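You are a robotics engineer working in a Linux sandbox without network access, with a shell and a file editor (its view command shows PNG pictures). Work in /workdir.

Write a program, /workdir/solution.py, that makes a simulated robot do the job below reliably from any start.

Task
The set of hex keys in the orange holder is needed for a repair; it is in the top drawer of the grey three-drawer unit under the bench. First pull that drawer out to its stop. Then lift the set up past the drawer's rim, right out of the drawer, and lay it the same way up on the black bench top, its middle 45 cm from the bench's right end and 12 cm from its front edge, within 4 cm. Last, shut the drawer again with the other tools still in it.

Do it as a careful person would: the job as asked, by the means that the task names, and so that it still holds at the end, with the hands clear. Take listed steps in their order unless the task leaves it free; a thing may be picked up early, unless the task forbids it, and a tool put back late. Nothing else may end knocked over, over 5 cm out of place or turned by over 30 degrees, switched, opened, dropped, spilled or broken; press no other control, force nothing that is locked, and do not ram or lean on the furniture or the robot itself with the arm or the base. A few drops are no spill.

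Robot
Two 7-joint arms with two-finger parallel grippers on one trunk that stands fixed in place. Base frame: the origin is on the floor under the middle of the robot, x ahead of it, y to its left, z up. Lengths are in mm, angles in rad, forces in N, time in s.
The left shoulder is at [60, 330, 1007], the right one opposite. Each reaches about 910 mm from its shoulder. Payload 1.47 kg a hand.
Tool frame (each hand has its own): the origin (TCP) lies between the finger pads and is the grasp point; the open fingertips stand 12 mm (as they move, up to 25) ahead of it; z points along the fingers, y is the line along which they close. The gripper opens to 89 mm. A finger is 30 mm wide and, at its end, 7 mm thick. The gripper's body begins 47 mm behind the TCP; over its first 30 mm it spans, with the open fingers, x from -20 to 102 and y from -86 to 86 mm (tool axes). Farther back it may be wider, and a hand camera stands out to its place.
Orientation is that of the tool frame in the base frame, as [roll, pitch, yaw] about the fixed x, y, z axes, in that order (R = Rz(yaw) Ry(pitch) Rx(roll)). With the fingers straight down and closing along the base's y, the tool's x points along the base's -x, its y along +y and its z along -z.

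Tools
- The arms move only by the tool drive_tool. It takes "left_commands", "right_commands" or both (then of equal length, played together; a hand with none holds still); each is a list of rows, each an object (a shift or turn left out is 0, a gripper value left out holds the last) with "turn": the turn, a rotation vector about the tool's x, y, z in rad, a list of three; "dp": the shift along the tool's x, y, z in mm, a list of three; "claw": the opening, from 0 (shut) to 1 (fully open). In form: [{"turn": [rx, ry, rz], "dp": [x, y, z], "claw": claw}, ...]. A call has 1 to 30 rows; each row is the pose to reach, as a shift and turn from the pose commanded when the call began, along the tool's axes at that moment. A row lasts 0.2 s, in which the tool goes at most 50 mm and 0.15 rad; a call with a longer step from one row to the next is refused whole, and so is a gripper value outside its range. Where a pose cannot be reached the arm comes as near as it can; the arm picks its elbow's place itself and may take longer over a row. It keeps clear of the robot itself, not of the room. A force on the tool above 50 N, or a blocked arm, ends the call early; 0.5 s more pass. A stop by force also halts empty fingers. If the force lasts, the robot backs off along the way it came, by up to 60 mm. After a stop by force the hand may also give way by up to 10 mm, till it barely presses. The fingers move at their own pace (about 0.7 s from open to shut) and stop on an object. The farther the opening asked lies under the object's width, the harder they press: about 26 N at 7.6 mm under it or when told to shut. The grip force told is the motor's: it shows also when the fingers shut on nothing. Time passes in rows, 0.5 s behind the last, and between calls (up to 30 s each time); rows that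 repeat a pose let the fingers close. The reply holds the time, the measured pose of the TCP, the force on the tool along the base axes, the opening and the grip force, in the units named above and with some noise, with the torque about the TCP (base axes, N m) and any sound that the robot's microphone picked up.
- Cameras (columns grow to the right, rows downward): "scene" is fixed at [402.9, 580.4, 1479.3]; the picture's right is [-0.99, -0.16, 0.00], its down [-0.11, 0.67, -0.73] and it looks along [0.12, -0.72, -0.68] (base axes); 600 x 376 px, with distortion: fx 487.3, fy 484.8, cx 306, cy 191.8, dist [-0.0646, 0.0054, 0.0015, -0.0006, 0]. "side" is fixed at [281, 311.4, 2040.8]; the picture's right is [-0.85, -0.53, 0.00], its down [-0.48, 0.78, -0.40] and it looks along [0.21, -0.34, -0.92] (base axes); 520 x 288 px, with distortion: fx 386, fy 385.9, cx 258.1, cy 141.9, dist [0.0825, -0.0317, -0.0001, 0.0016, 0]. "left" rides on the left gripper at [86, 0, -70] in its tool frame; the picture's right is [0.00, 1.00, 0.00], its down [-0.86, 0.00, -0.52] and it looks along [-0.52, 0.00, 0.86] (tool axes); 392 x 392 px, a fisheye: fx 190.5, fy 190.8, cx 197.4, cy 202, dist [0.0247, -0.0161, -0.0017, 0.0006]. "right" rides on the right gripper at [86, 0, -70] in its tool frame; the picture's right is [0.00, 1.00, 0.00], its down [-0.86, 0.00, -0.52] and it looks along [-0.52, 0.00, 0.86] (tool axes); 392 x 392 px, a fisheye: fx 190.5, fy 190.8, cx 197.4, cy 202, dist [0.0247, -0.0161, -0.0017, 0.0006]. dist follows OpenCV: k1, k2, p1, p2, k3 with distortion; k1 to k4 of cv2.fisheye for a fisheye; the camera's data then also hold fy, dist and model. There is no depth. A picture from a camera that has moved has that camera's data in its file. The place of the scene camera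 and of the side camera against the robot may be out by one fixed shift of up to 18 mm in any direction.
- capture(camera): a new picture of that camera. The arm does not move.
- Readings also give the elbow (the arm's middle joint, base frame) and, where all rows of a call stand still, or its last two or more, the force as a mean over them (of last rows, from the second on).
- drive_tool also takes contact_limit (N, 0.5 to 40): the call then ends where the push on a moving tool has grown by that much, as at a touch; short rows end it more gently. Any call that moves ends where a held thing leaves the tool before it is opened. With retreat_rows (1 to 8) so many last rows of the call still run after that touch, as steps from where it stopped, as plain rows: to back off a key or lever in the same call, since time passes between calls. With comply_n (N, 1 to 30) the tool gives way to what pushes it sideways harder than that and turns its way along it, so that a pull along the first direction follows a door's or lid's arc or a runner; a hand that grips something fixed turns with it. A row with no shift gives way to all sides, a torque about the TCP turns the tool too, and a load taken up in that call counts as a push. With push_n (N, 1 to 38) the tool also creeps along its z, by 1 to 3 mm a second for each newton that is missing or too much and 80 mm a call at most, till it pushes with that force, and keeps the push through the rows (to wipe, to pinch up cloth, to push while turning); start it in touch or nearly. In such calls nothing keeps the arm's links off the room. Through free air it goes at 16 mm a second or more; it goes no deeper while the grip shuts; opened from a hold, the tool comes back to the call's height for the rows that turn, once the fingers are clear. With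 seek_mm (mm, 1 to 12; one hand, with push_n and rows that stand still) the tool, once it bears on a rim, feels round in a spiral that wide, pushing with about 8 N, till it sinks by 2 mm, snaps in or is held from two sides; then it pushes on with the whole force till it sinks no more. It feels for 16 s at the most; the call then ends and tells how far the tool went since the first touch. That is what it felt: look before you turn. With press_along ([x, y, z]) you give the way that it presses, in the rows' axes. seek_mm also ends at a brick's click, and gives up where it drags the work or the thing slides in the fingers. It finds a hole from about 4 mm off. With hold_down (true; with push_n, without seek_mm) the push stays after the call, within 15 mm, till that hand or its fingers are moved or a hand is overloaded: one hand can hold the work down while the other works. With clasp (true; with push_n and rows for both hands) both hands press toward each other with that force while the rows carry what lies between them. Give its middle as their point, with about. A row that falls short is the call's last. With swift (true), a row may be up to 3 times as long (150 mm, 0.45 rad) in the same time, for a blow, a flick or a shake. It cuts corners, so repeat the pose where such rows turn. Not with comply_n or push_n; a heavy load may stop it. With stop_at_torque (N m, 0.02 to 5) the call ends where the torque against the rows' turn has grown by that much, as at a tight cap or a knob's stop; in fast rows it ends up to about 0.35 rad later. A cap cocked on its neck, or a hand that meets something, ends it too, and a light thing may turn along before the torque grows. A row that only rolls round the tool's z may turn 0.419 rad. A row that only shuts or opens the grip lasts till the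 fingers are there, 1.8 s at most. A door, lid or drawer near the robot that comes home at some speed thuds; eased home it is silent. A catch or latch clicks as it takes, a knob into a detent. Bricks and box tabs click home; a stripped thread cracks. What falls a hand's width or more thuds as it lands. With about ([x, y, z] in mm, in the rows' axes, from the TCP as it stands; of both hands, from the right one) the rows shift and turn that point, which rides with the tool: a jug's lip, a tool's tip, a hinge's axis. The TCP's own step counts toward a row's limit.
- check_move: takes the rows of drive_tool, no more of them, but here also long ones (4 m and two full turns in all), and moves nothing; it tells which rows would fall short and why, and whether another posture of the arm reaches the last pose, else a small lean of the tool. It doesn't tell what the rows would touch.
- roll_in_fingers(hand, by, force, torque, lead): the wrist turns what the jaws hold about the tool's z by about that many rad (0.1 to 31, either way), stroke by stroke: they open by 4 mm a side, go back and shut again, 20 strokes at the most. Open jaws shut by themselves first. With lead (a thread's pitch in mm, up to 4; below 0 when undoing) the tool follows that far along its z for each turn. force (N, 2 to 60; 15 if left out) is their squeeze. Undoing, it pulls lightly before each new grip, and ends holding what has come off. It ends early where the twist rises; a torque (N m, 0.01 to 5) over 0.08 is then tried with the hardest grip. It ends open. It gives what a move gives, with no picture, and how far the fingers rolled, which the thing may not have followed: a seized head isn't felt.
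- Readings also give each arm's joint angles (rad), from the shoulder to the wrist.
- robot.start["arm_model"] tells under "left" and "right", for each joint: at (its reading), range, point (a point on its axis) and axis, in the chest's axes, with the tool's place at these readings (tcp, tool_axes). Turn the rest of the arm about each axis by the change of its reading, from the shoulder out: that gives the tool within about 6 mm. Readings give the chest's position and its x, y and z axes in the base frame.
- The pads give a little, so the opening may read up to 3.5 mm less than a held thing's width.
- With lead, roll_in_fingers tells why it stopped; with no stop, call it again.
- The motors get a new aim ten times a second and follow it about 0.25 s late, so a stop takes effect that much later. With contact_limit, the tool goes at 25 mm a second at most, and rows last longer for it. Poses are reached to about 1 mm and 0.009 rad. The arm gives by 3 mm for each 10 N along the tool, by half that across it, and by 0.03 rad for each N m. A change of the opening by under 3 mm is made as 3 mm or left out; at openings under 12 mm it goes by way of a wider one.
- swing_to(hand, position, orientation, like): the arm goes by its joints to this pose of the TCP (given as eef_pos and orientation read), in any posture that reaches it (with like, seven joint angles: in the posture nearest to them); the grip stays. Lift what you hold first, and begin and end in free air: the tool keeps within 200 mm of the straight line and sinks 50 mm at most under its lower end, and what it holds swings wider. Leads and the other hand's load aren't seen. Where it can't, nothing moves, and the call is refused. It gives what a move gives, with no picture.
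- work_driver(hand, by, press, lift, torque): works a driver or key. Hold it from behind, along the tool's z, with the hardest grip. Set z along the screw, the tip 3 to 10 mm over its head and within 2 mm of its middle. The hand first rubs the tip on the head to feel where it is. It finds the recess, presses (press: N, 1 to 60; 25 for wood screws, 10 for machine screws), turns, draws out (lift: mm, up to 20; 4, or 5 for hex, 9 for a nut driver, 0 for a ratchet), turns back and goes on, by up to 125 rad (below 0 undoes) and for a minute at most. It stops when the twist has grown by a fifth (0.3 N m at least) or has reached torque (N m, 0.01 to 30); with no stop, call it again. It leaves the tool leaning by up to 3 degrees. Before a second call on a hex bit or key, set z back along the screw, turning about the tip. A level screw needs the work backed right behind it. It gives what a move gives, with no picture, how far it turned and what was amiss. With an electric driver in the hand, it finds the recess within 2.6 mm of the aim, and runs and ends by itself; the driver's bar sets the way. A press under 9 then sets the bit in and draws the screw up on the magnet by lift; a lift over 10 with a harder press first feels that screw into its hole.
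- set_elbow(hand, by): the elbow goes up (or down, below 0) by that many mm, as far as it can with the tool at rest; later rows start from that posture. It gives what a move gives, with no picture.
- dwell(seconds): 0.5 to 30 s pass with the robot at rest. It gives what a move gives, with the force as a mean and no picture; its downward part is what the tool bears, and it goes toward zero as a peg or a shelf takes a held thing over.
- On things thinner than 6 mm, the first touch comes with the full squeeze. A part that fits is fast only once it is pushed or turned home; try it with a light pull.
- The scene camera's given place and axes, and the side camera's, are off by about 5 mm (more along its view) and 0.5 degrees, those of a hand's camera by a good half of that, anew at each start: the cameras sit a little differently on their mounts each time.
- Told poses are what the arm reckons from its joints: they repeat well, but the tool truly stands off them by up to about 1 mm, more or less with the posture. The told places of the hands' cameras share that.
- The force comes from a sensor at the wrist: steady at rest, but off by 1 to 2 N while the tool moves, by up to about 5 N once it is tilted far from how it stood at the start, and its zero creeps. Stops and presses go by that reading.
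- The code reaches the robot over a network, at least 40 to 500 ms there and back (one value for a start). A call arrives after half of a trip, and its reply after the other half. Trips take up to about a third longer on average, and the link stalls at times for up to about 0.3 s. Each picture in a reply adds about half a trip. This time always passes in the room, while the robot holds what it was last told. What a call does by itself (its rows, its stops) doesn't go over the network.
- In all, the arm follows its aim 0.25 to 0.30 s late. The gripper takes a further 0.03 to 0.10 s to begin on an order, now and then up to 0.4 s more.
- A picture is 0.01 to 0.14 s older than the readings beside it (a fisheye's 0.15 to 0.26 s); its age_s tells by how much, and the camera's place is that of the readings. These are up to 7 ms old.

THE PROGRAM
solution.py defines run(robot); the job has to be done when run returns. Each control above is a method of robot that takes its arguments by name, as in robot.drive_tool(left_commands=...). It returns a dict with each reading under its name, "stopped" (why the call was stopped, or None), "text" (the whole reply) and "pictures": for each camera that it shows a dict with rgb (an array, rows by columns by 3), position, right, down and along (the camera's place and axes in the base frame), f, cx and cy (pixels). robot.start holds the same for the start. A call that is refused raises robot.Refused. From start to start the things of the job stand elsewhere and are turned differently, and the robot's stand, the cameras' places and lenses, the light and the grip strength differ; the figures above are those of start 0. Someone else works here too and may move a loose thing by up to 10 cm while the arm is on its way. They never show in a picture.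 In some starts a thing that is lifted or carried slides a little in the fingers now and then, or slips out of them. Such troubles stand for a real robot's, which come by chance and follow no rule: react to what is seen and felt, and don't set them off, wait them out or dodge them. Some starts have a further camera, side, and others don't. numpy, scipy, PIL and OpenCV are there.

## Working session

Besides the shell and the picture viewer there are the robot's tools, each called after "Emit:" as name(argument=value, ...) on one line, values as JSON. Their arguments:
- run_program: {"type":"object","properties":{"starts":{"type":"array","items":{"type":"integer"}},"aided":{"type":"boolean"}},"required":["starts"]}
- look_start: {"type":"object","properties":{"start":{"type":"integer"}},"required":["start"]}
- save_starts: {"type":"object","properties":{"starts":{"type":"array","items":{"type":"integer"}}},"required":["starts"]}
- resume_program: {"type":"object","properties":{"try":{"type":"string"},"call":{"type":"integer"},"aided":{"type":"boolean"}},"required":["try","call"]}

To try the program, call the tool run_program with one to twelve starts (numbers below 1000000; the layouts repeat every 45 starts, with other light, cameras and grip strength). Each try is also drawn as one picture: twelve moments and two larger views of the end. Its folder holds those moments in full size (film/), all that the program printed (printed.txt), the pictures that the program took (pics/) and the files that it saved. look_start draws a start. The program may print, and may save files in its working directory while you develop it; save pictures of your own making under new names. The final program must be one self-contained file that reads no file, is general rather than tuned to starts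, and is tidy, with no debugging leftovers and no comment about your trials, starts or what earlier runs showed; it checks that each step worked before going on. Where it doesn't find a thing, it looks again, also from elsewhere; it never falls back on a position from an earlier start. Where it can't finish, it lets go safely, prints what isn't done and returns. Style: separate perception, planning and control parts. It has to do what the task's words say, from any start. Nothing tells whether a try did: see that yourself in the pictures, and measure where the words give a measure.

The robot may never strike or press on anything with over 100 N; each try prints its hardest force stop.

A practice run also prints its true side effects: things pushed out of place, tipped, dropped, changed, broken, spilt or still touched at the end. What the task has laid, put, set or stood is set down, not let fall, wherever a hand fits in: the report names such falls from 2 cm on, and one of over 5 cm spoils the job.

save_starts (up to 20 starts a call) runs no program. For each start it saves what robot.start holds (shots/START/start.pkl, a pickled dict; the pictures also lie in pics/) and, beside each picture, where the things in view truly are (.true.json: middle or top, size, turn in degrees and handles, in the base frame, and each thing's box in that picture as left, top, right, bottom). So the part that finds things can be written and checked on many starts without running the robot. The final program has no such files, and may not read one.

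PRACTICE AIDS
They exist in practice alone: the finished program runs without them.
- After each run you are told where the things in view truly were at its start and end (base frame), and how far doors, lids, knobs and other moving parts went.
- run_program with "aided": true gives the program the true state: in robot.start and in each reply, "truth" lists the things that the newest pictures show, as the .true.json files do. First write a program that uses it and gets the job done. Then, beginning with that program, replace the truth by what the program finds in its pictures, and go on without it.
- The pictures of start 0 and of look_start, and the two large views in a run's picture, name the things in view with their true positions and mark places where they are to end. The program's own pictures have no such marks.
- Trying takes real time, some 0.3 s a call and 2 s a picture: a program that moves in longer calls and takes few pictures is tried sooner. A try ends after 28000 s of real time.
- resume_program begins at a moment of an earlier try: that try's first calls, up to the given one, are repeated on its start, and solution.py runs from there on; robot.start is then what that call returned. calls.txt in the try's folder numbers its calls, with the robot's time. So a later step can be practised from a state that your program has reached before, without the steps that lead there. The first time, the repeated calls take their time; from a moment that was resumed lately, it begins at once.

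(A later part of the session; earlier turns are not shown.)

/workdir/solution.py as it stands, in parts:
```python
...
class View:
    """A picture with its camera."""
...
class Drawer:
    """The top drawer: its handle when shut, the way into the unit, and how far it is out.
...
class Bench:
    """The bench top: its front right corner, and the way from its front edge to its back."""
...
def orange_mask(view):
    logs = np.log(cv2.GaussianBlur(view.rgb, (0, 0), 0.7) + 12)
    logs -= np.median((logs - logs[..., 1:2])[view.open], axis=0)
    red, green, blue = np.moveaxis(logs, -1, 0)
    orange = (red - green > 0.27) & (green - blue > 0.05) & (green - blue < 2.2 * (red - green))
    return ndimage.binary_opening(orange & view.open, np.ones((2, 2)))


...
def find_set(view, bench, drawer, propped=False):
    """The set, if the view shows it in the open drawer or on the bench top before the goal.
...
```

View /workdir/tmp/v.png

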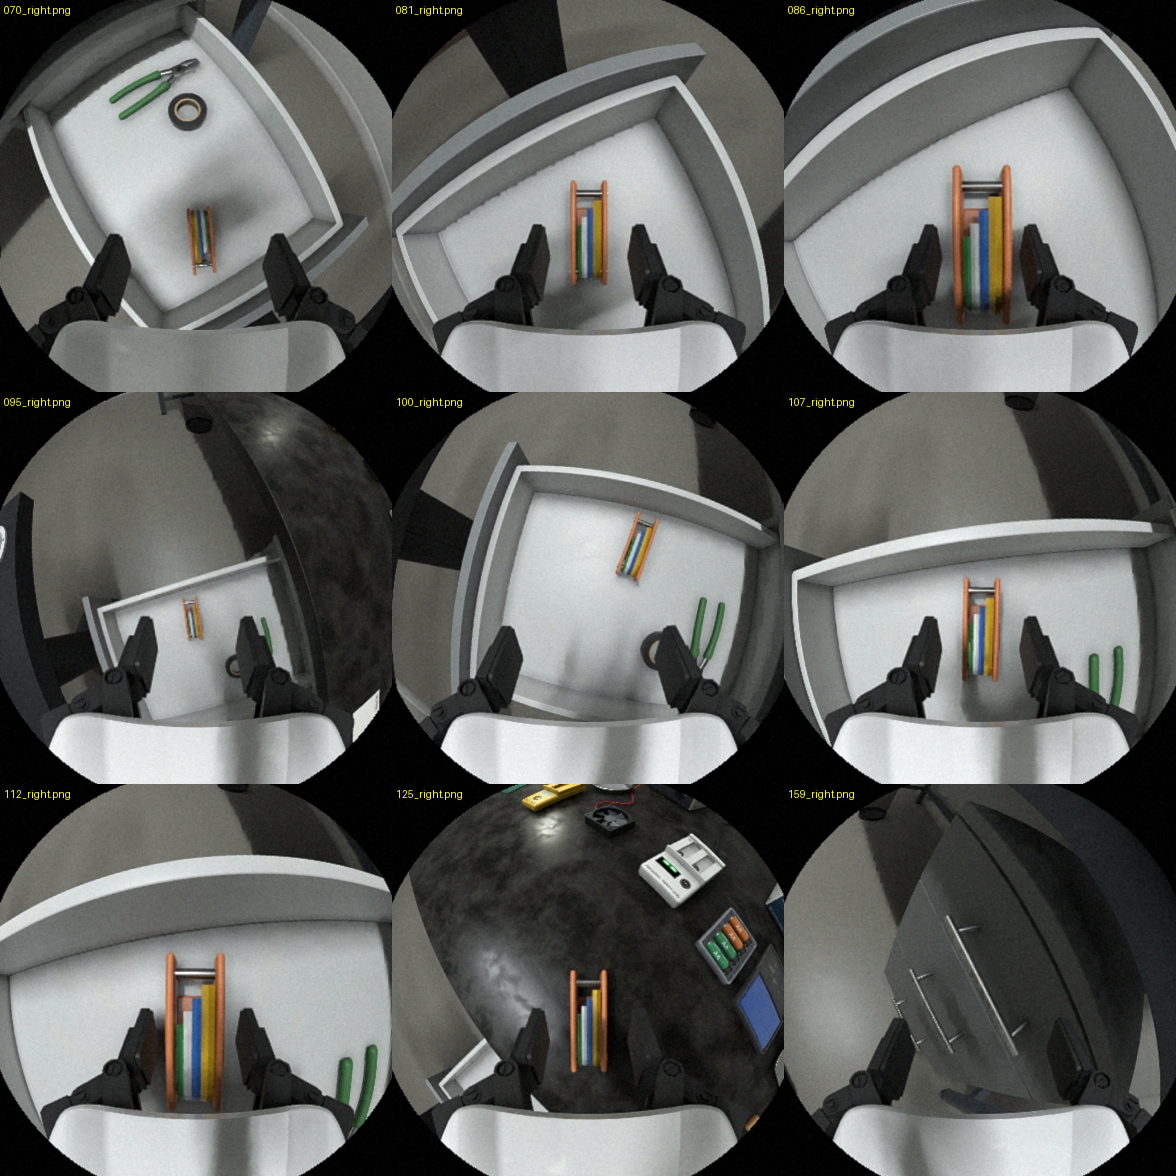

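Emit:
run_program(starts=[1003,2017,3041,4058,5077,6091,7112,8130,9154,10169,11187,12203], aided=false)

```text
start 1003: the program ran to its end; ended at 214 s after 120 calls; force stops 0; side effects: none; picture: runs/029_start1003/film.png
truly, at the start (base frame, mm): top drawer unit drawer middle [931.0, -120.0, 554.0], slid to 0.0 (shut 0.0, open 455.0); right bench end top [820.0, -250.0, 800.0], turned -90.0 degrees; repair ticket middle [770.0, -330.0, 800.0], turned -85.0 degrees; rubber stamp middle [880.0, -420.0, 839.0], turned -90.0 degrees
truly, at the end (base frame, mm): top drawer unit drawer middle [931.0, -120.0, 554.0], slid to 0.0 (shut 0.0, open 455.0); hex key set middle [788.0, -46.0, 814.0], turned -130.0 degrees; right bench end top [820.0, -250.0, 800.0], turned -90.0 degrees
truly, parts that move: top drawer unit drawer slides from 0 (shut) to 455 (open) mm: 0 at the start, 0 to 455 on the way, 0 at the end; kitchen scale tare button slides from 0 (shut) to 2 (open) mm: -0 at the start, -0 to -0 on the way, -0 at the end; charge button slides from 0 (shut) to 2 (open) mm: -0 at the start, -0 to -0 on the way, -0 at the end; cooling fan rotor turns from 0 (shut) to 360 (open) degrees: -0 at the start, -0 to -0 on the way, -0 at the end; middle drawer unit drawer slides from 0 (shut) to 455 (open) mm: 0 at the start, 0 to 0 on the way, 0 at the end; right charger contact slides from 0 (shut) to 3 (open) mm: -0 at the start, -0 to -0 on the way, -0 at the end; left charger contact slides from 0 (shut) to 3 (open) mm: -0 at the start, -0 to -0 on the way, -0 at the end
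Done: the set lies on the bench and the drawer is shut.

start 2017: the program ran to its end; ended at 248 s after 132 calls; force stops 0; side effects: none; picture: runs/029_start2017/film.png
truly, at the start (base frame, mm): top drawer unit drawer middle [881.0, 30.0, 554.0], slid to 0.0 (shut 0.0, open 455.0); right bench end top [770.0, -100.0, 800.0], turned -90.0 degrees; repair ticket middle [720.0, -180.0, 800.0], turned -85.0 degrees
truly, at the end (base frame, mm): top drawer unit drawer middle [881.0, 30.0, 554.0], slid to 0.0 (shut 0.0, open 455.0); hex key set middle [741.0, 102.0, 814.0], turned -130.0 degrees; right bench end top [770.0, -100.0, 800.0], turned -90.0 degrees
truly, parts that move: top drawer unit drawer slides from 0 (shut) to 455 (open) mm: 0 at the start, 0 to 455 on the way, 0 at the end; kitchen scale tare button slides from 0 (shut) to 2 (open) mm: -0 at the start, -0 to -0 on the way, -0 at the end; middle drawer unit drawer slides from 0 (shut) to 455 (open) mm: 0 at the start, 0 to 0 on the way, 0 at the end; charge button slides from 0 (shut) to 2 (open) mm: -0 at the start, -0 to -0 on the way, -0 at the end; cooling fan rotor turns from 0 (shut) to 360 (open) degrees: -0 at the start, -0 to -0 on the way, -0 at the end; ultrasonic start button slides from 0 (shut) to 2 (open) mm: -0 at the start, -0 to -0 on the way, -0 at the end; right charger contact slides from 0 (shut) to 3 (open) mm: -0 at the start, -0 to -0 on the way, -0 at the end; left charger contact slides from 0 (shut) to 3 (open) mm: -0 at the start, -0 to -0 on the way, -0 at the end
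Done: the set lies on the bench and the drawer is shut.

start 3041: the program ran to its end; ended at 397 s after 215 calls; force stops 0; side effects: none; picture: runs/029_start3041/film.png
truly, at the start (base frame, mm): top drawer unit drawer middle [981.0, -70.0, 554.0], slid to 0.0 (shut 0.0, open 455.0); right bench end top [870.0, -200.0, 800.0], turned -90.0 degrees; repair ticket middle [820.0, -280.0, 800.0], turned -85.0 degrees
truly, at the end (base frame, mm): top drawer unit drawer middle [981.0, -70.0, 554.0], slid to 0.0 (shut 0.0, open 455.0); hex key set middle [843.0, -1.0, 814.0], turned -155.0 degrees; right bench end top [870.0, -200.0, 800.0], turned -90.0 degrees
truly, parts that move: top drawer unit drawer slides from 0 (shut) to 455 (open) mm: 0 at the start, 0 to 455 on the way, 0 at the end; kitchen scale tare button slides from 0 (shut) to 2 (open) mm: -0 at the start, -0 to -0 on the way, -0 at the end; charge button slides from 0 (shut) to 2 (open) mm: -0 at the start, -0 to -0 on the way, -0 at the end; middle drawer unit drawer slides from 0 (shut) to 455 (open) mm: 0 at the start, 0 to 0 on the way, 0 at the end; cooling fan rotor turns from 0 (shut) to 360 (open) degrees: -0 at the start, -0 to -0 on the way, -0 at the end; battery test button slides from 0 (shut) to 2 (open) mm: -0 at the start, -0 to -0 on the way, -0 at the end
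Done: the set lies on the bench and the drawer is shut.

start 4058: the program ran to its end; ended at 238 s after 124 calls; force stops 0; side effects: none; picture: runs/029_start4058/film.png
truly, at the start (base frame, mm): top drawer unit drawer middle [779.0, 680.0, 554.0], slid to 0.0 (shut 0.0, open 455.0); right bench end top [792.0, 509.0, 800.0], turned -45.0 degrees
truly, at the end (base frame, mm): top drawer unit drawer middle [779.0, 680.0, 554.0], slid to 0.0 (shut 0.0, open 455.0); hex key set middle [631.0, 634.0, 814.0], turned 150.0 degrees; right bench end top [792.0, 509.0, 800.0], turned -45.0 degrees
truly, parts that move: top drawer unit drawer slides from 0 (shut) to 455 (open) mm: 0 at the start, 0 to 455 on the way, 0 at the end; kitchen scale tare button slides from 0 (shut) to 2 (open) mm: -0 at the start, -0 to -0 on the way, -0 at the end; middle drawer unit drawer slides from 0 (shut) to 455 (open) mm: 0 at the start, 0 to 0 on the way, 0 at the end; charge button slides from 0 (shut) to 2 (open) mm: -0 at the start, -0 to -0 on the way, -0 at the end; cooling fan rotor turns from 0 (shut) to 360 (open) degrees: -0 at the start, -0 to -0 on the way, -0 at the end; right charger contact slides from 0 (shut) to 3 (open) mm: -0 at the start, -0 to -0 on the way, -0 at the end; left charger contact slides from 0 (shut) to 3 (open) mm: -0 at the start, -0 to -0 on the way, -0 at the end; ultrasonic start button slides from 0 (shut) to 2 (open) mm: -0 at the start, -0 to -0 on the way, -0 at the end
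Done: the set lies on the bench and the drawer is shut.

start 5077: the program ran to its end; ended at 265 s after 146 calls; force stops 0; side effects: none; picture: runs/029_start5077/film.png
truly, at the start (base frame, mm): top drawer unit drawer middle [881.0, 30.0, 554.0], slid to 0.0 (shut 0.0, open 455.0); right bench end top [770.0, -100.0, 800.0], turned -90.0 degrees; repair ticket middle [720.0, -180.0, 800.0], turned -85.0 degrees; rubber stamp middle [830.0, -270.0, 839.0], turned -90.0 degrees
truly, at the end (base frame, mm): top drawer unit drawer middle [881.0, 30.0, 554.0], slid to 0.0 (shut 0.0, open 455.0); hex key set middle [738.0, 101.0, 814.0], turned 25.0 degrees; right bench end top [770.0, -100.0, 800.0], turned -90.0 degrees
truly, parts that move: top drawer unit drawer slides from 0 (shut) to 455 (open) mm: 0 at the start, 0 to 455 on the way, 0 at the end; kitchen scale tare button slides from 0 (shut) to 2 (open) mm: -0 at the start, -0 to -0 on the way, -0 at the end; charge button slides from 0 (shut) to 2 (open) mm: -0 at the start, -0 to -0 on the way, -0 at the end; cooling fan rotor turns from 0 (shut) to 360 (open) degrees: -0 at the start, -0 to -0 on the way, -0 at the end; middle drawer unit drawer slides from 0 (shut) to 455 (open) mm: 0 at the start, 0 to 0 on the way, 0 at the end; right charger contact slides from 0 (shut) to 3 (open) mm: -0 at the start, -0 to -0 on the way, -0 at the end; battery test button slides from 0 (shut) to 2 (open) mm: -0 at the start, -0 to -0 on the way, -0 at the end
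Done: the set lies on the bench and the drawer is shut.

start 6091: the program ran to its end; ended at 610 s after 290 calls; force stops 0; side effects: none; picture: runs/029_start6091/film.png
truly, at the start (base frame, mm): top drawer unit drawer middle [981.0, -20.0, 554.0], slid to 0.0 (shut 0.0, open 455.0); right bench end top [870.0, -150.0, 800.0], turned -90.0 degrees
truly, at the end (base frame, mm): top drawer unit drawer middle [981.0, -20.0, 554.0], slid to 0.0 (shut 0.0, open 455.0); hex key set middle [845.0, 51.0, 814.0], turned -26.0 degrees; right bench end top [870.0, -150.0, 800.0], turned -90.0 degrees
truly, parts that move: top drawer unit drawer slides from 0 (shut) to 455 (open) mm: 0 at the start, 0 to 455 on the way, 0 at the end; kitchen scale tare button slides from 0 (shut) to 2 (open) mm: -0 at the start, -0 to -0 on the way, -0 at the end; charge button slides from 0 (shut) to 2 (open) mm: -0 at the start, -0 to -0 on the way, -0 at the end; middle drawer unit drawer slides from 0 (shut) to 455 (open) mm: 0 at the start, 0 to 0 on the way, 0 at the end; cooling fan rotor turns from 0 (shut) to 360 (open) degrees: -0 at the start, -0 to -0 on the way, -0 at the end; right charger contact slides from 0 (shut) to 3 (open) mm: -0 at the start, -0 to -0 on the way, -0 at the end; left charger contact slides from 0 (shut) to 3 (open) mm: -0 at the start, -0 to -0 on the way, -0 at the end
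Done: the set lies on the bench and the drawer is shut.

start 7112: the program ran to its end; ended at 231 s after 120 calls; force stops 0; side effects: none; picture: runs/029_start7112/film.png
truly, at the start (base frame, mm): top drawer unit drawer middle [981.0, -120.0, 554.0], slid to 0.0 (shut 0.0, open 455.0); right bench end top [870.0, -250.0, 800.0], turned -90.0 degrees; repair ticket middle [820.0, -330.0, 800.0], turned -85.0 degrees; rubber stamp middle [930.0, -420.0, 839.0], turned -90.0 degrees
truly, at the end (base frame, mm): top drawer unit drawer middle [981.0, -120.0, 554.0], slid to -0.0 (shut 0.0, open 455.0); hex key set middle [844.0, -48.0, 814.0], turned -156.0 degrees; right bench end top [870.0, -250.0, 800.0], turned -90.0 degrees
truly, parts that move: top drawer unit drawer slides from 0 (shut) to 455 (open) mm: 0 at the start, 0 to 455 on the way, -0 at the end; kitchen scale tare button slides from 0 (shut) to 2 (open) mm: -0 at the start, -0 to -0 on the way, -0 at the end; charge button slides from 0 (shut) to 2 (open) mm: -0 at the start, -0 to -0 on the way, -0 at the end; middle drawer unit drawer slides from 0 (shut) to 455 (open) mm: 0 at the start, 0 to 0 on the way, 0 at the end; cooling fan rotor turns from 0 (shut) to 360 (open) degrees: -0 at the start, -0 to -0 on the way, -0 at the end; battery test button slides from 0 (shut) to 2 (open) mm: -0 at the start, -0 to -0 on the way, -0 at the end; right charger contact slides from 0 (shut) to 3 (open) mm: -0 at the start, -0 to -0 on the way, -0 at the end; left charger contact slides from 0 (shut) to 3 (open) mm: -0 at the start, -0 to -0 on the way, -0 at the end
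Done: the set lies on the bench and the drawer is shut.

start 8130: the program ran to its end; ended at 258 s after 144 calls; force stops 0; side effects: none; picture: runs/029_start8130/film.png
truly, at the start (base frame, mm): top drawer unit drawer middle [881.0, -70.0, 554.0], slid to 0.0 (shut 0.0, open 455.0); right bench end top [770.0, -200.0, 800.0], turned -90.0 degrees; repair ticket middle [720.0, -280.0, 800.0], turned -85.0 degrees; rubber stamp middle [830.0, -370.0, 839.0], turned -90.0 degrees; ink pad middle [970.0, -165.0, 808.0], turned -90.0 degrees; battery test button middle [912.0, 350.0, 819.0], slid to -0.0 (shut 0.0, open 2.0)
truly, at the end (base frame, mm): top drawer unit drawer middle [881.0, -70.0, 554.0], slid to 0.0 (shut 0.0, open 455.0); hex key set middle [742.0, -1.0, 814.0], turned 50.0 degrees; right bench end top [770.0, -200.0, 800.0], turned -90.0 degrees
truly, parts that move: top drawer unit drawer slides from 0 (shut) to 455 (open) mm: 0 at the start, 0 to 455 on the way, 0 at the end; battery test button slides from 0 (shut) to 2 (open) mm: -0 at the start, -0 to -0 on the way, -0 at the end; kitchen scale tare button slides from 0 (shut) to 2 (open) mm: -0 at the start, -0 to -0 on the way, -0 at the end; charge button slides from 0 (shut) to 2 (open) mm: -0 at the start, -0 to -0 on the way, -0 at the end; cooling fan rotor turns from 0 (shut) to 360 (open) degrees: -0 at the start, -0 to -0 on the way, -0 at the end; middle drawer unit drawer slides from 0 (shut) to 455 (open) mm: 0 at the start, 0 to 0 on the way, 0 at the end; right charger contact slides from 0 (shut) to 3 (open) mm: -0 at the start, -0 to -0 on the way, -0 at the end; left charger contact slides from 0 (shut) to 3 (open) mm: -0 at the start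, -0 to -0 on the way, -0 at the end
Done: the set lies on the bench and the drawer is shut.

start 9154: the program ran to its end; ended at 218 s after 117 calls; force stops 0; side effects: none; picture: runs/029_start9154/film.png
truly, at the start (base frame, mm): top drawer unit drawer middle [981.0, -70.0, 554.0], slid to 0.0 (shut 0.0, open 455.0); right bench end top [870.0, -200.0, 800.0], turned -90.0 degrees
truly, at the end (base frame, mm): top drawer unit drawer middle [981.0, -70.0, 554.0], slid to 0.0 (shut 0.0, open 455.0); hex key set middle [840.0, 2.0, 814.0], turned -155.0 degrees; right bench end top [870.0, -200.0, 800.0], turned -90.0 degrees
truly, parts that move: top drawer unit drawer slides from 0 (shut) to 455 (open) mm: 0 at the start, 0 to 455 on the way, 0 at the end; kitchen scale tare button slides from 0 (shut) to 2 (open) mm: -0 at the start, -0 to -0 on the way, -0 at the end; charge button slides from 0 (shut) to 2 (open) mm: -0 at the start, -0 to -0 on the way, -0 at the end; middle drawer unit drawer slides from 0 (shut) to 455 (open) mm: 0 at the start, 0 to 0 on the way, 0 at the end; cooling fan rotor turns from 0 (shut) to 360 (open) degrees: -0 at the start, -0 to -0 on the way, -0 at the end; battery test button slides from 0 (shut) to 2 (open) mm: -0 at the start, -0 to -0 on the way, -0 at the end; right charger contact slides from 0 (shut) to 3 (open) mm: -0 at the start, -0 to -0 on the way, -0 at the end; left charger contact slides from 0 (shut) to 3 (open) mm: -0 at the start, -0 to -0 on the way, -0 at the end
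Done: the set lies on the bench and the drawer is shut.

start 10169: the program ran to its end; ended at 306 s after 158 calls; force stops 0; side effects: none; picture: runs/029_start10169/film.png
truly, at the start (base frame, mm): top drawer unit drawer middle [778.0, 609.0, 554.0], slid to 0.0 (shut 0.0, open 455.0); right bench end top [792.0, 439.0, 800.0], turned -45.0 degrees
truly, at the end (base frame, mm): top drawer unit drawer middle [778.0, 609.0, 554.0], slid to 0.0 (shut 0.0, open 455.0); hex key set middle [632.0, 563.0, 814.0], turned -160.0 degrees; right bench end top [792.0, 439.0, 800.0], turned -45.0 degrees
truly, parts that move: top drawer unit drawer slides from 0 (shut) to 455 (open) mm: 0 at the start, 0 to 455 on the way, 0 at the end; charge button slides from 0 (shut) to 2 (open) mm: -0 at the start, -0 to -0 on the way, -0 at the end; kitchen scale tare button slides from 0 (shut) to 2 (open) mm: -0 at the start, -0 to -0 on the way, -0 at the end; middle drawer unit drawer slides from 0 (shut) to 455 (open) mm: 0 at the start, 0 to 0 on the way, 0 at the end; cooling fan rotor turns from 0 (shut) to 360 (open) degrees: -0 at the start, -0 to -0 on the way, -0 at the end; right charger contact slides from 0 (shut) to 3 (open) mm: -0 at the start, -0 to -0 on the way, -0 at the end; left charger contact slides from 0 (shut) to 3 (open) mm: -0 at the start, -0 to -0 on the way, -0 at the end; battery test button slides from 0 (shut) to 2 (open) mm: -0 at the start, -0 to -0 on the way, -0 at the end
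Done: the set lies on the bench and the drawer is shut.

start 11187: the program ran to its end; ended at 216 s after 121 calls; force stops 0; side effects: none; picture: runs/029_start11187/film.png
truly, at the start (base frame, mm): top drawer unit drawer middle [981.0, -120.0, 554.0], slid to 0.0 (shut 0.0, open 455.0); right bench end top [870.0, -250.0, 800.0], turned -90.0 degrees
truly, at the end (base frame, mm): top drawer unit drawer middle [981.0, -120.0, 554.0], slid to 0.0 (shut 0.0, open 455.0); hex key set middle [839.0, -47.0, 814.0], turned 25.0 degrees; right bench end top [870.0, -250.0, 800.0], turned -90.0 degrees
truly, parts that move: top drawer unit drawer slides from 0 (shut) to 455 (open) mm: 0 at the start, 0 to 455 on the way, 0 at the end; kitchen scale tare button slides from 0 (shut) to 2 (open) mm: -0 at the start, -0 to -0 on the way, -0 at the end; charge button slides from 0 (shut) to 2 (open) mm: -0 at the start, -0 to -0 on the way, -0 at the end; middle drawer unit drawer slides from 0 (shut) to 455 (open) mm: 0 at the start, 0 to 0 on the way, 0 at the end; cooling fan rotor turns from 0 (shut) to 360 (open) degrees: -0 at the start, -0 to -0 on the way, -0 at the end; right charger contact slides from 0 (shut) to 3 (open) mm: -0 at the start, -0 to -0 on the way, -0 at the end; left charger contact slides from 0 (shut) to 3 (open) mm: -0 at the start, -0 to -0 on the way, -0 at the end; battery test button slides from 0 (shut) to 2 (open) mm: -0 at the start, -0 to -0 on the way, -0 at the end
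Done: the set lies on the bench and the drawer is shut.

start 12203: the program ran to its end; ended at 236 s after 123 calls; force stops 0; side effects: none; picture: runs/029_start12203/film.png
truly, at the start (base frame, mm): top drawer unit drawer middle [778.0, 680.0, 554.0], slid to 0.0 (shut 0.0, open 455.0); right bench end top [792.0, 509.0, 800.0], turned -45.0 degrees
truly, at the end (base frame, mm): top drawer unit drawer middle [778.0, 680.0, 554.0], slid to 0.0 (shut 0.0, open 455.0); hex key set middle [631.0, 635.0, 814.0], turned -85.0 degrees; right bench end top [792.0, 509.0, 800.0], turned -45.0 degrees
truly, parts that move: top drawer unit drawer slides from 0 (shut) to 455 (open) mm: 0 at the start, 0 to 455 on the way, 0 at the end; kitchen scale tare button slides from 0 (shut) to 2 (open) mm: -0 at the start, -0 to -0 on the way, -0 at the end; middle drawer unit drawer slides from 0 (shut) to 455 (open) mm: 0 at the start, 0 to 0 on the way, 0 at the end; charge button slides from 0 (shut) to 2 (open) mm: -0 at the start, -0 to -0 on the way, -0 at the end; cooling fan rotor turns from 0 (shut) to 360 (open) degrees: -0 at the start, -0 to -0 on the way, -0 at the end; ultrasonic start button slides from 0 (shut) to 2 (open) mm: -0 at the start, -0 to -0 on the way, -0 at the end; right charger contact slides from 0 (shut) to 3 (open) mm: -0 at the start, -0 to -0 on the way, -0 at the end; left charger contact slides from 0 (shut) to 3 (open) mm: -0 at the start, -0 to -0 on the way, -0 at the end
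Done: the set lies on the bench and the drawer is shut.
```

```bash
cd /workdir && python - <<'E'
import numpy as np, glob, json
from PIL import Image, ImageDraw
rows={1003:((820,-250),-90,(788,-46)),2017:((770,-100),-90,(741,102)),3041:((870,-200),-90,(843,-1)),4058:((792,509),-45,(631,634)),5077:((770,-100),-90,(738,101)),6091:((870,-150),-90,(845,51)),7112:((870,-250),-90,(844,-48)),8130:((770,-200),-90,(742,-1)),9154:((870,-200),-90,(840,2)),10169:((792,439),-45,(632,563)),11187:((870,-250),-90,(839,-47)),12203:((792,509),-45,(631,635))}
for s,(c,t,m) in rows.items():
    y=np.radians(t+90); i=np.array([np.cos(y),np.sin(y)]); l=np.array([-i[1],i[0]])
    d=np.array(m)-c; print(s,'err',round(np.hypot(d@i+30,d@l-200),1),'pictures',open(f'runs/029_start{s}/calls.txt').read().count('capture'))
ds=[f'runs/028_start{s}' for s in range(38,45)]+[f'runs/029_start{s}' for s in rows]
W=Image.new('RGB',(7*200,6*200))
for k,d in enumerate(ds):
    fs=[f for f in sorted(glob.glob(d+'/pics/*.png')) if '/000_' not in f]
    for r,f in enumerate((fs[5],fs[-1])):
        im=Image.open(f).convert('RGB').crop((106,130,286,310)).resize((200,200),Image.LANCZOS)
        ImageDraw.Draw(im).text((3,3),d.split('start')[1]+(' first',' last')[r],fill=(255,255,0))
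        W.paste(im,(200*(k%7),400*(k//7)+200*r))
W.save('tmp/v.png')
E
```

```text
1003 err 4.5 pictures 11
2017 err 2.2 pictures 11
3041 err 3.2 pictures 30
4058 err 5.1 pictures 11
5077 err 2.2 pictures 11
6091 err 5.1 pictures 40
7112 err 4.5 pictures 11
8130 err 2.2 pictures 11
9154 err 2.0 pictures 11
10169 err 4.6 pictures 20
11187 err 3.2 pictures 11
12203 err 6.0 pictures 11
```

View /workdir/tmp/v.png

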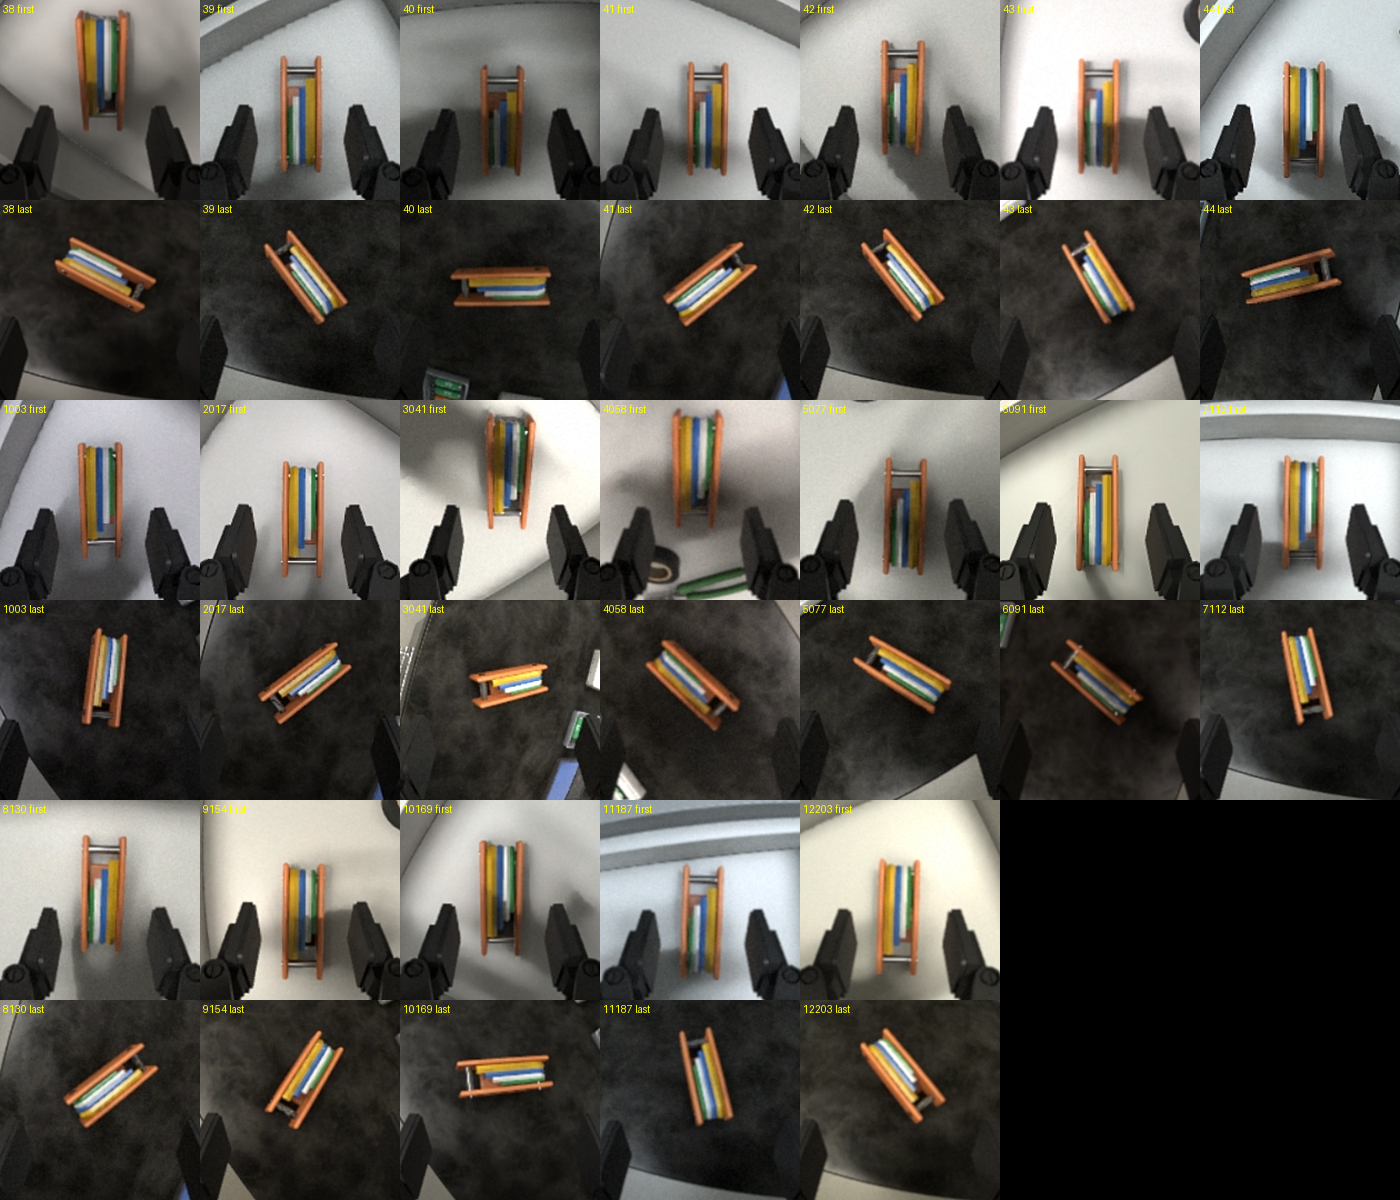

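```bash
cd /workdir && python - <<'E'
from PIL import Image, ImageDraw
import glob
for s in (3041,6091,10169):
    fs=[f for f in sorted(glob.glob(f'/workdir/runs/029_start{s}/pics/*.png')) if '/000_' not in f][4:-3]
    n=7 if len(fs)>15 else 5; w=1540//n
    W=Image.new('RGB',(w*n,w*((len(fs)+n-1)//n)))
    for i,f in enumerate(fs):
        im=Image.open(f).convert('RGB').crop((36,20,356,340)).resize((w,w),Image.LANCZOS); ImageDraw.Draw(im).text((4,4),f.split('/')[-1],fill=(255,0,0)); W.paste(im,(w*(i%n),w*(i//n)))
    W.save(f'/workdir/tmp/v{s}.png')
E
```

```text
(no output)
```

View /workdir/tmp/v3041.png

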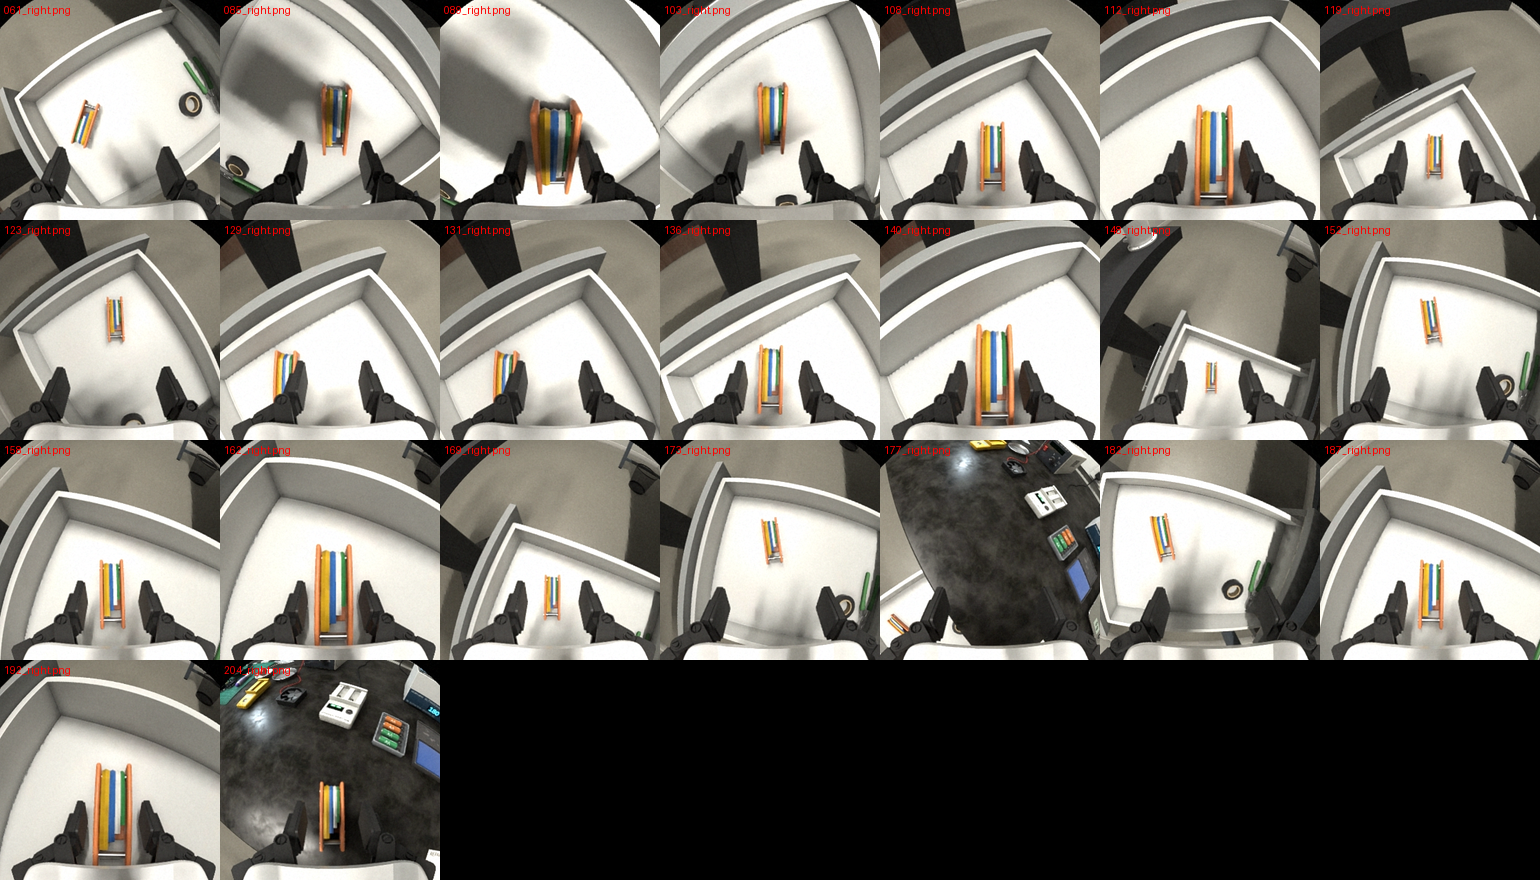

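View /workdir/tmp/v6091.png

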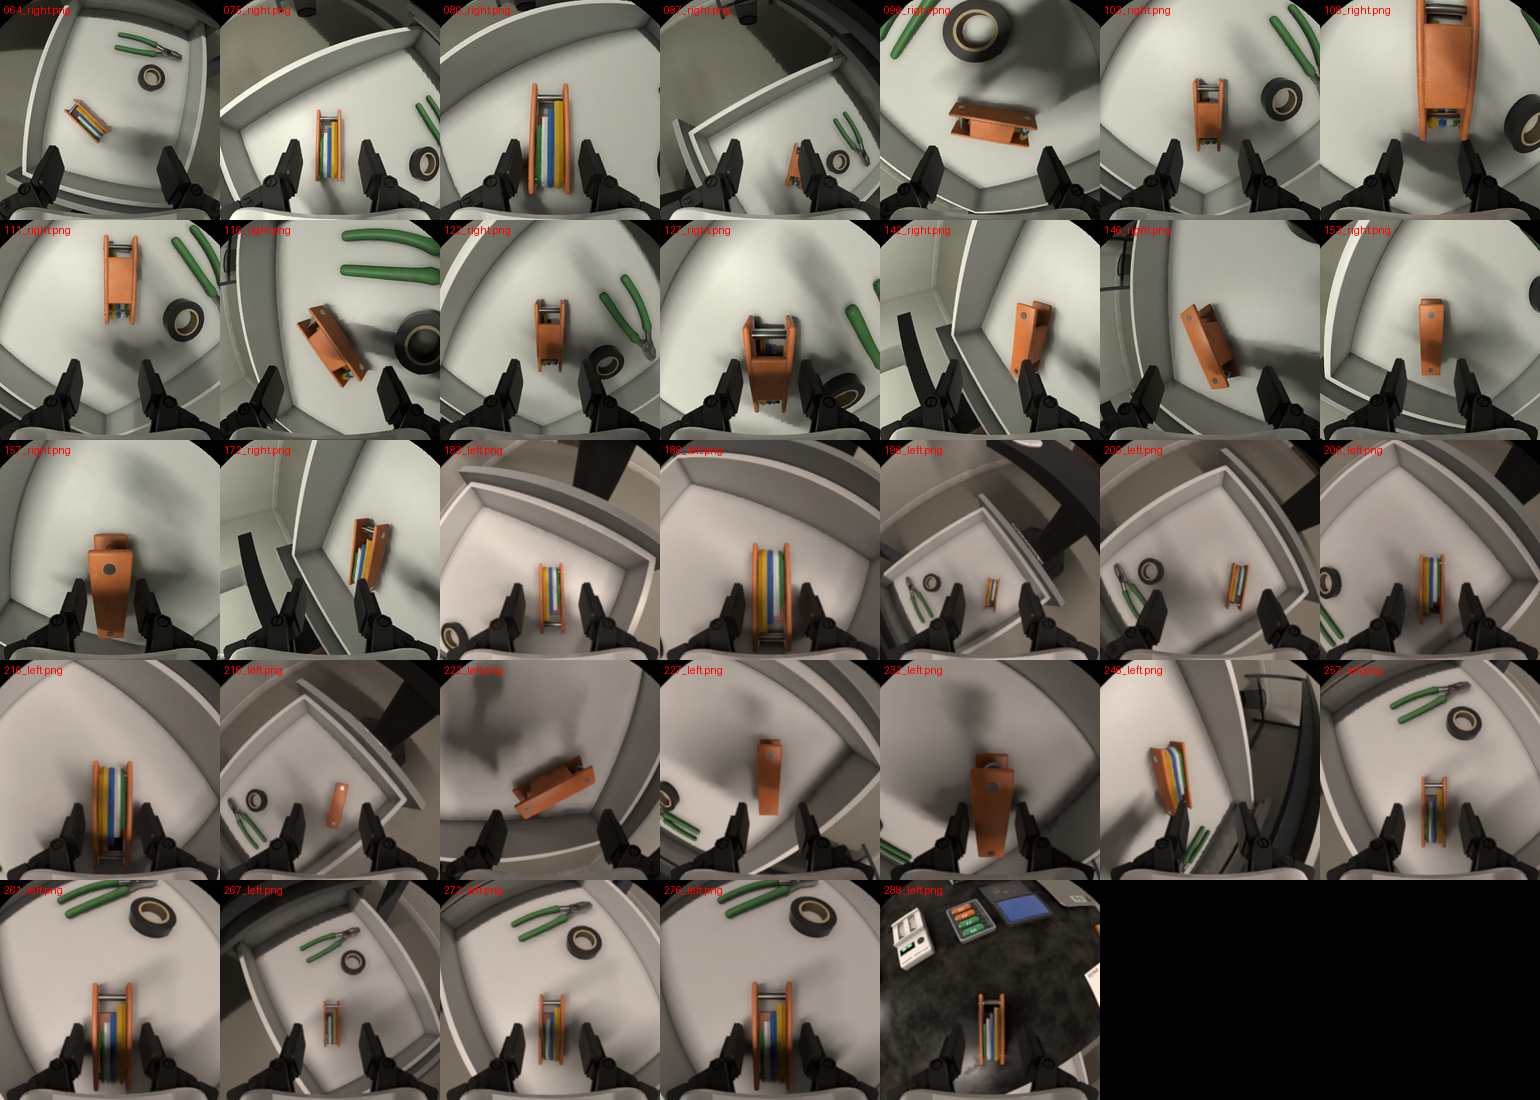

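View /workdir/tmp/v10169.png

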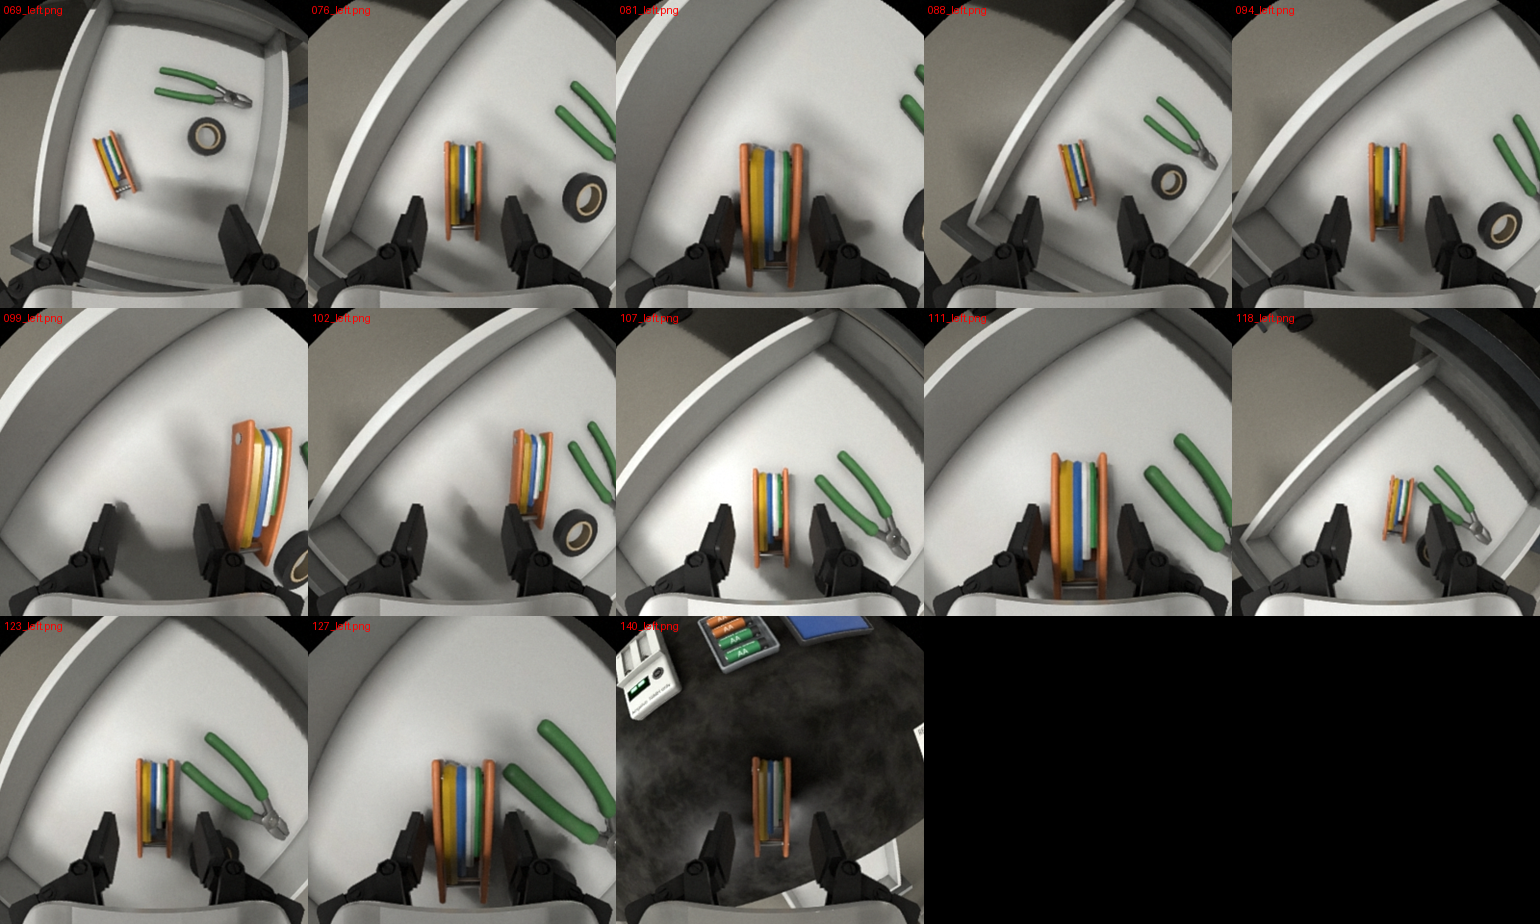

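```bash
cd /workdir && ls runs/029_start3041/pics | tail -n 8; cat runs/029_start3041/pics/173_right.json; python - <<'E'
import json,glob,numpy as np
from PIL import Image
import solution as S
bench=S.Bench(np.array([720.,-450,800]),0.0); drawer=S.Drawer(np.array([740.,-70,570]),0.0,455.)
def load(f):
    j=json.load(open(f[:-4]+'.json')); j=j.get('camera',j) if isinstance(j.get('camera'),dict) else j
    j['rgb']=np.array(Image.open(f).convert('RGB')); return j
out=[]
for n in (61,119,123,148,152,169,173,182):
    f=f'runs/029_start3041/pics/{n:03d}_right.png'
    try: v=S.View(load(f))
    except Exception as e: print(n,repr(e)); break
    m=S.orange_mask(v); k=S.find_set(v,bench,drawer)
    print(n,m.sum(),k and (k.foot.round(),round(np.degrees(k.yaw)),k.roll))
    im=v.rgb.astype(np.uint8).copy(); im2=im.copy(); im2[m]=(255,0,255)
    ys,xs=np.nonzero(m); cy,cx=int(np.median(ys)),int(np.median(xs))
    out.append(np.vstack([np.array(Image.fromarray(a[cy-45:cy+45,cx-30:cx+30]).resize((180,270),Image.NEAREST)) for a in (im,im2)]))
if out: Image.fromarray(np.hstack(out)).save('tmp/v.png')
E
```

```text
204_right.json
204_right.png
236_right.json
236_right.png
240_right.json
240_right.png
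247_right.json
247_right.png
{"position": [517.5, -74.7, 838.6], "right": [0.9748, 0.2135, -0.0656], "down": [0.2129, -0.9769, -0.0152], "along": [-0.0673, 0.0009, -0.9977], "f": 190.5, "cx": 197.4, "cy": 202.0, "fy": 190.8, "dist": [0.0247, -0.0161, -0.0017, 0.0006], "model": "fisheye", "age_s": 0.25}61 475 (array([453., -41., 537.]), 40, 0)
119 337 None
123 386 (array([456., -35., 537.]), 149, 0)
148 82 None
152 348 (array([488., -23., 537.]), 109, 0)
169 331 None
173 357 None
182 396 (array([491., -21., 537.]), 112, 0)
```

View /workdir/tmp/v.png

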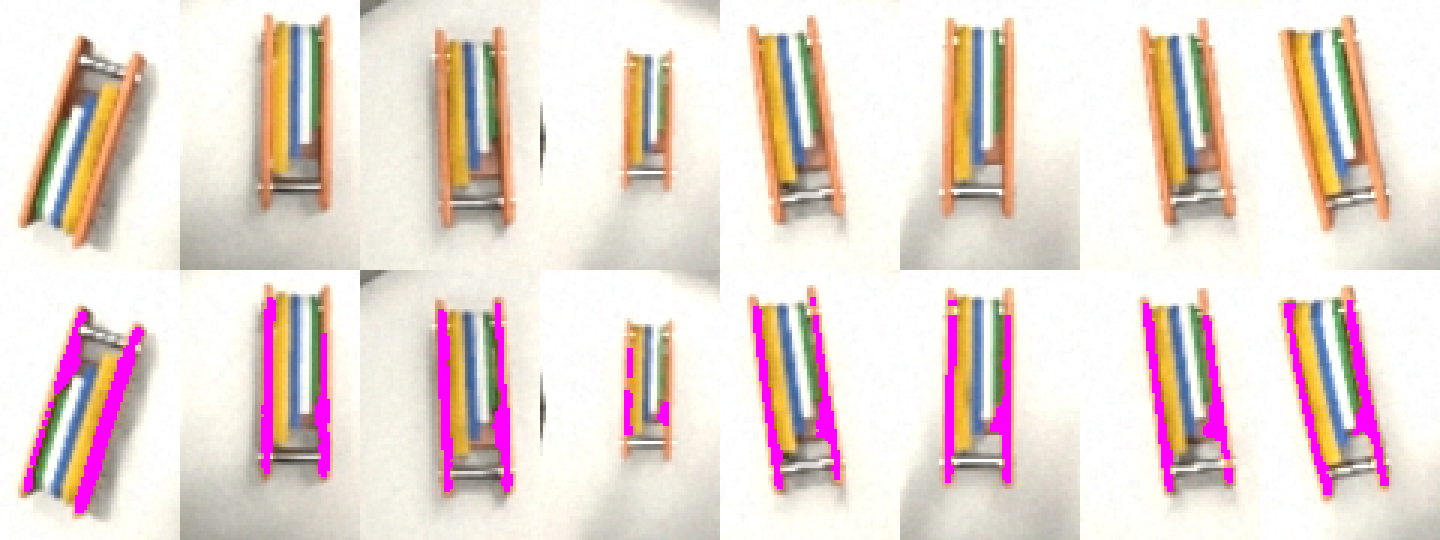

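```bash
cd /workdir && md5sum solution.py runs/028_start38/solution.py runs/029_start12203/solution.py
```

```text
948dac01ab8914c4a67a4a4d2a7f31a0  solution.py
948dac01ab8914c4a67a4a4d2a7f31a0  runs/028_start38/solution.py
948dac01ab8914c4a67a4a4d2a7f31a0  runs/029_start12203/solution.py
```

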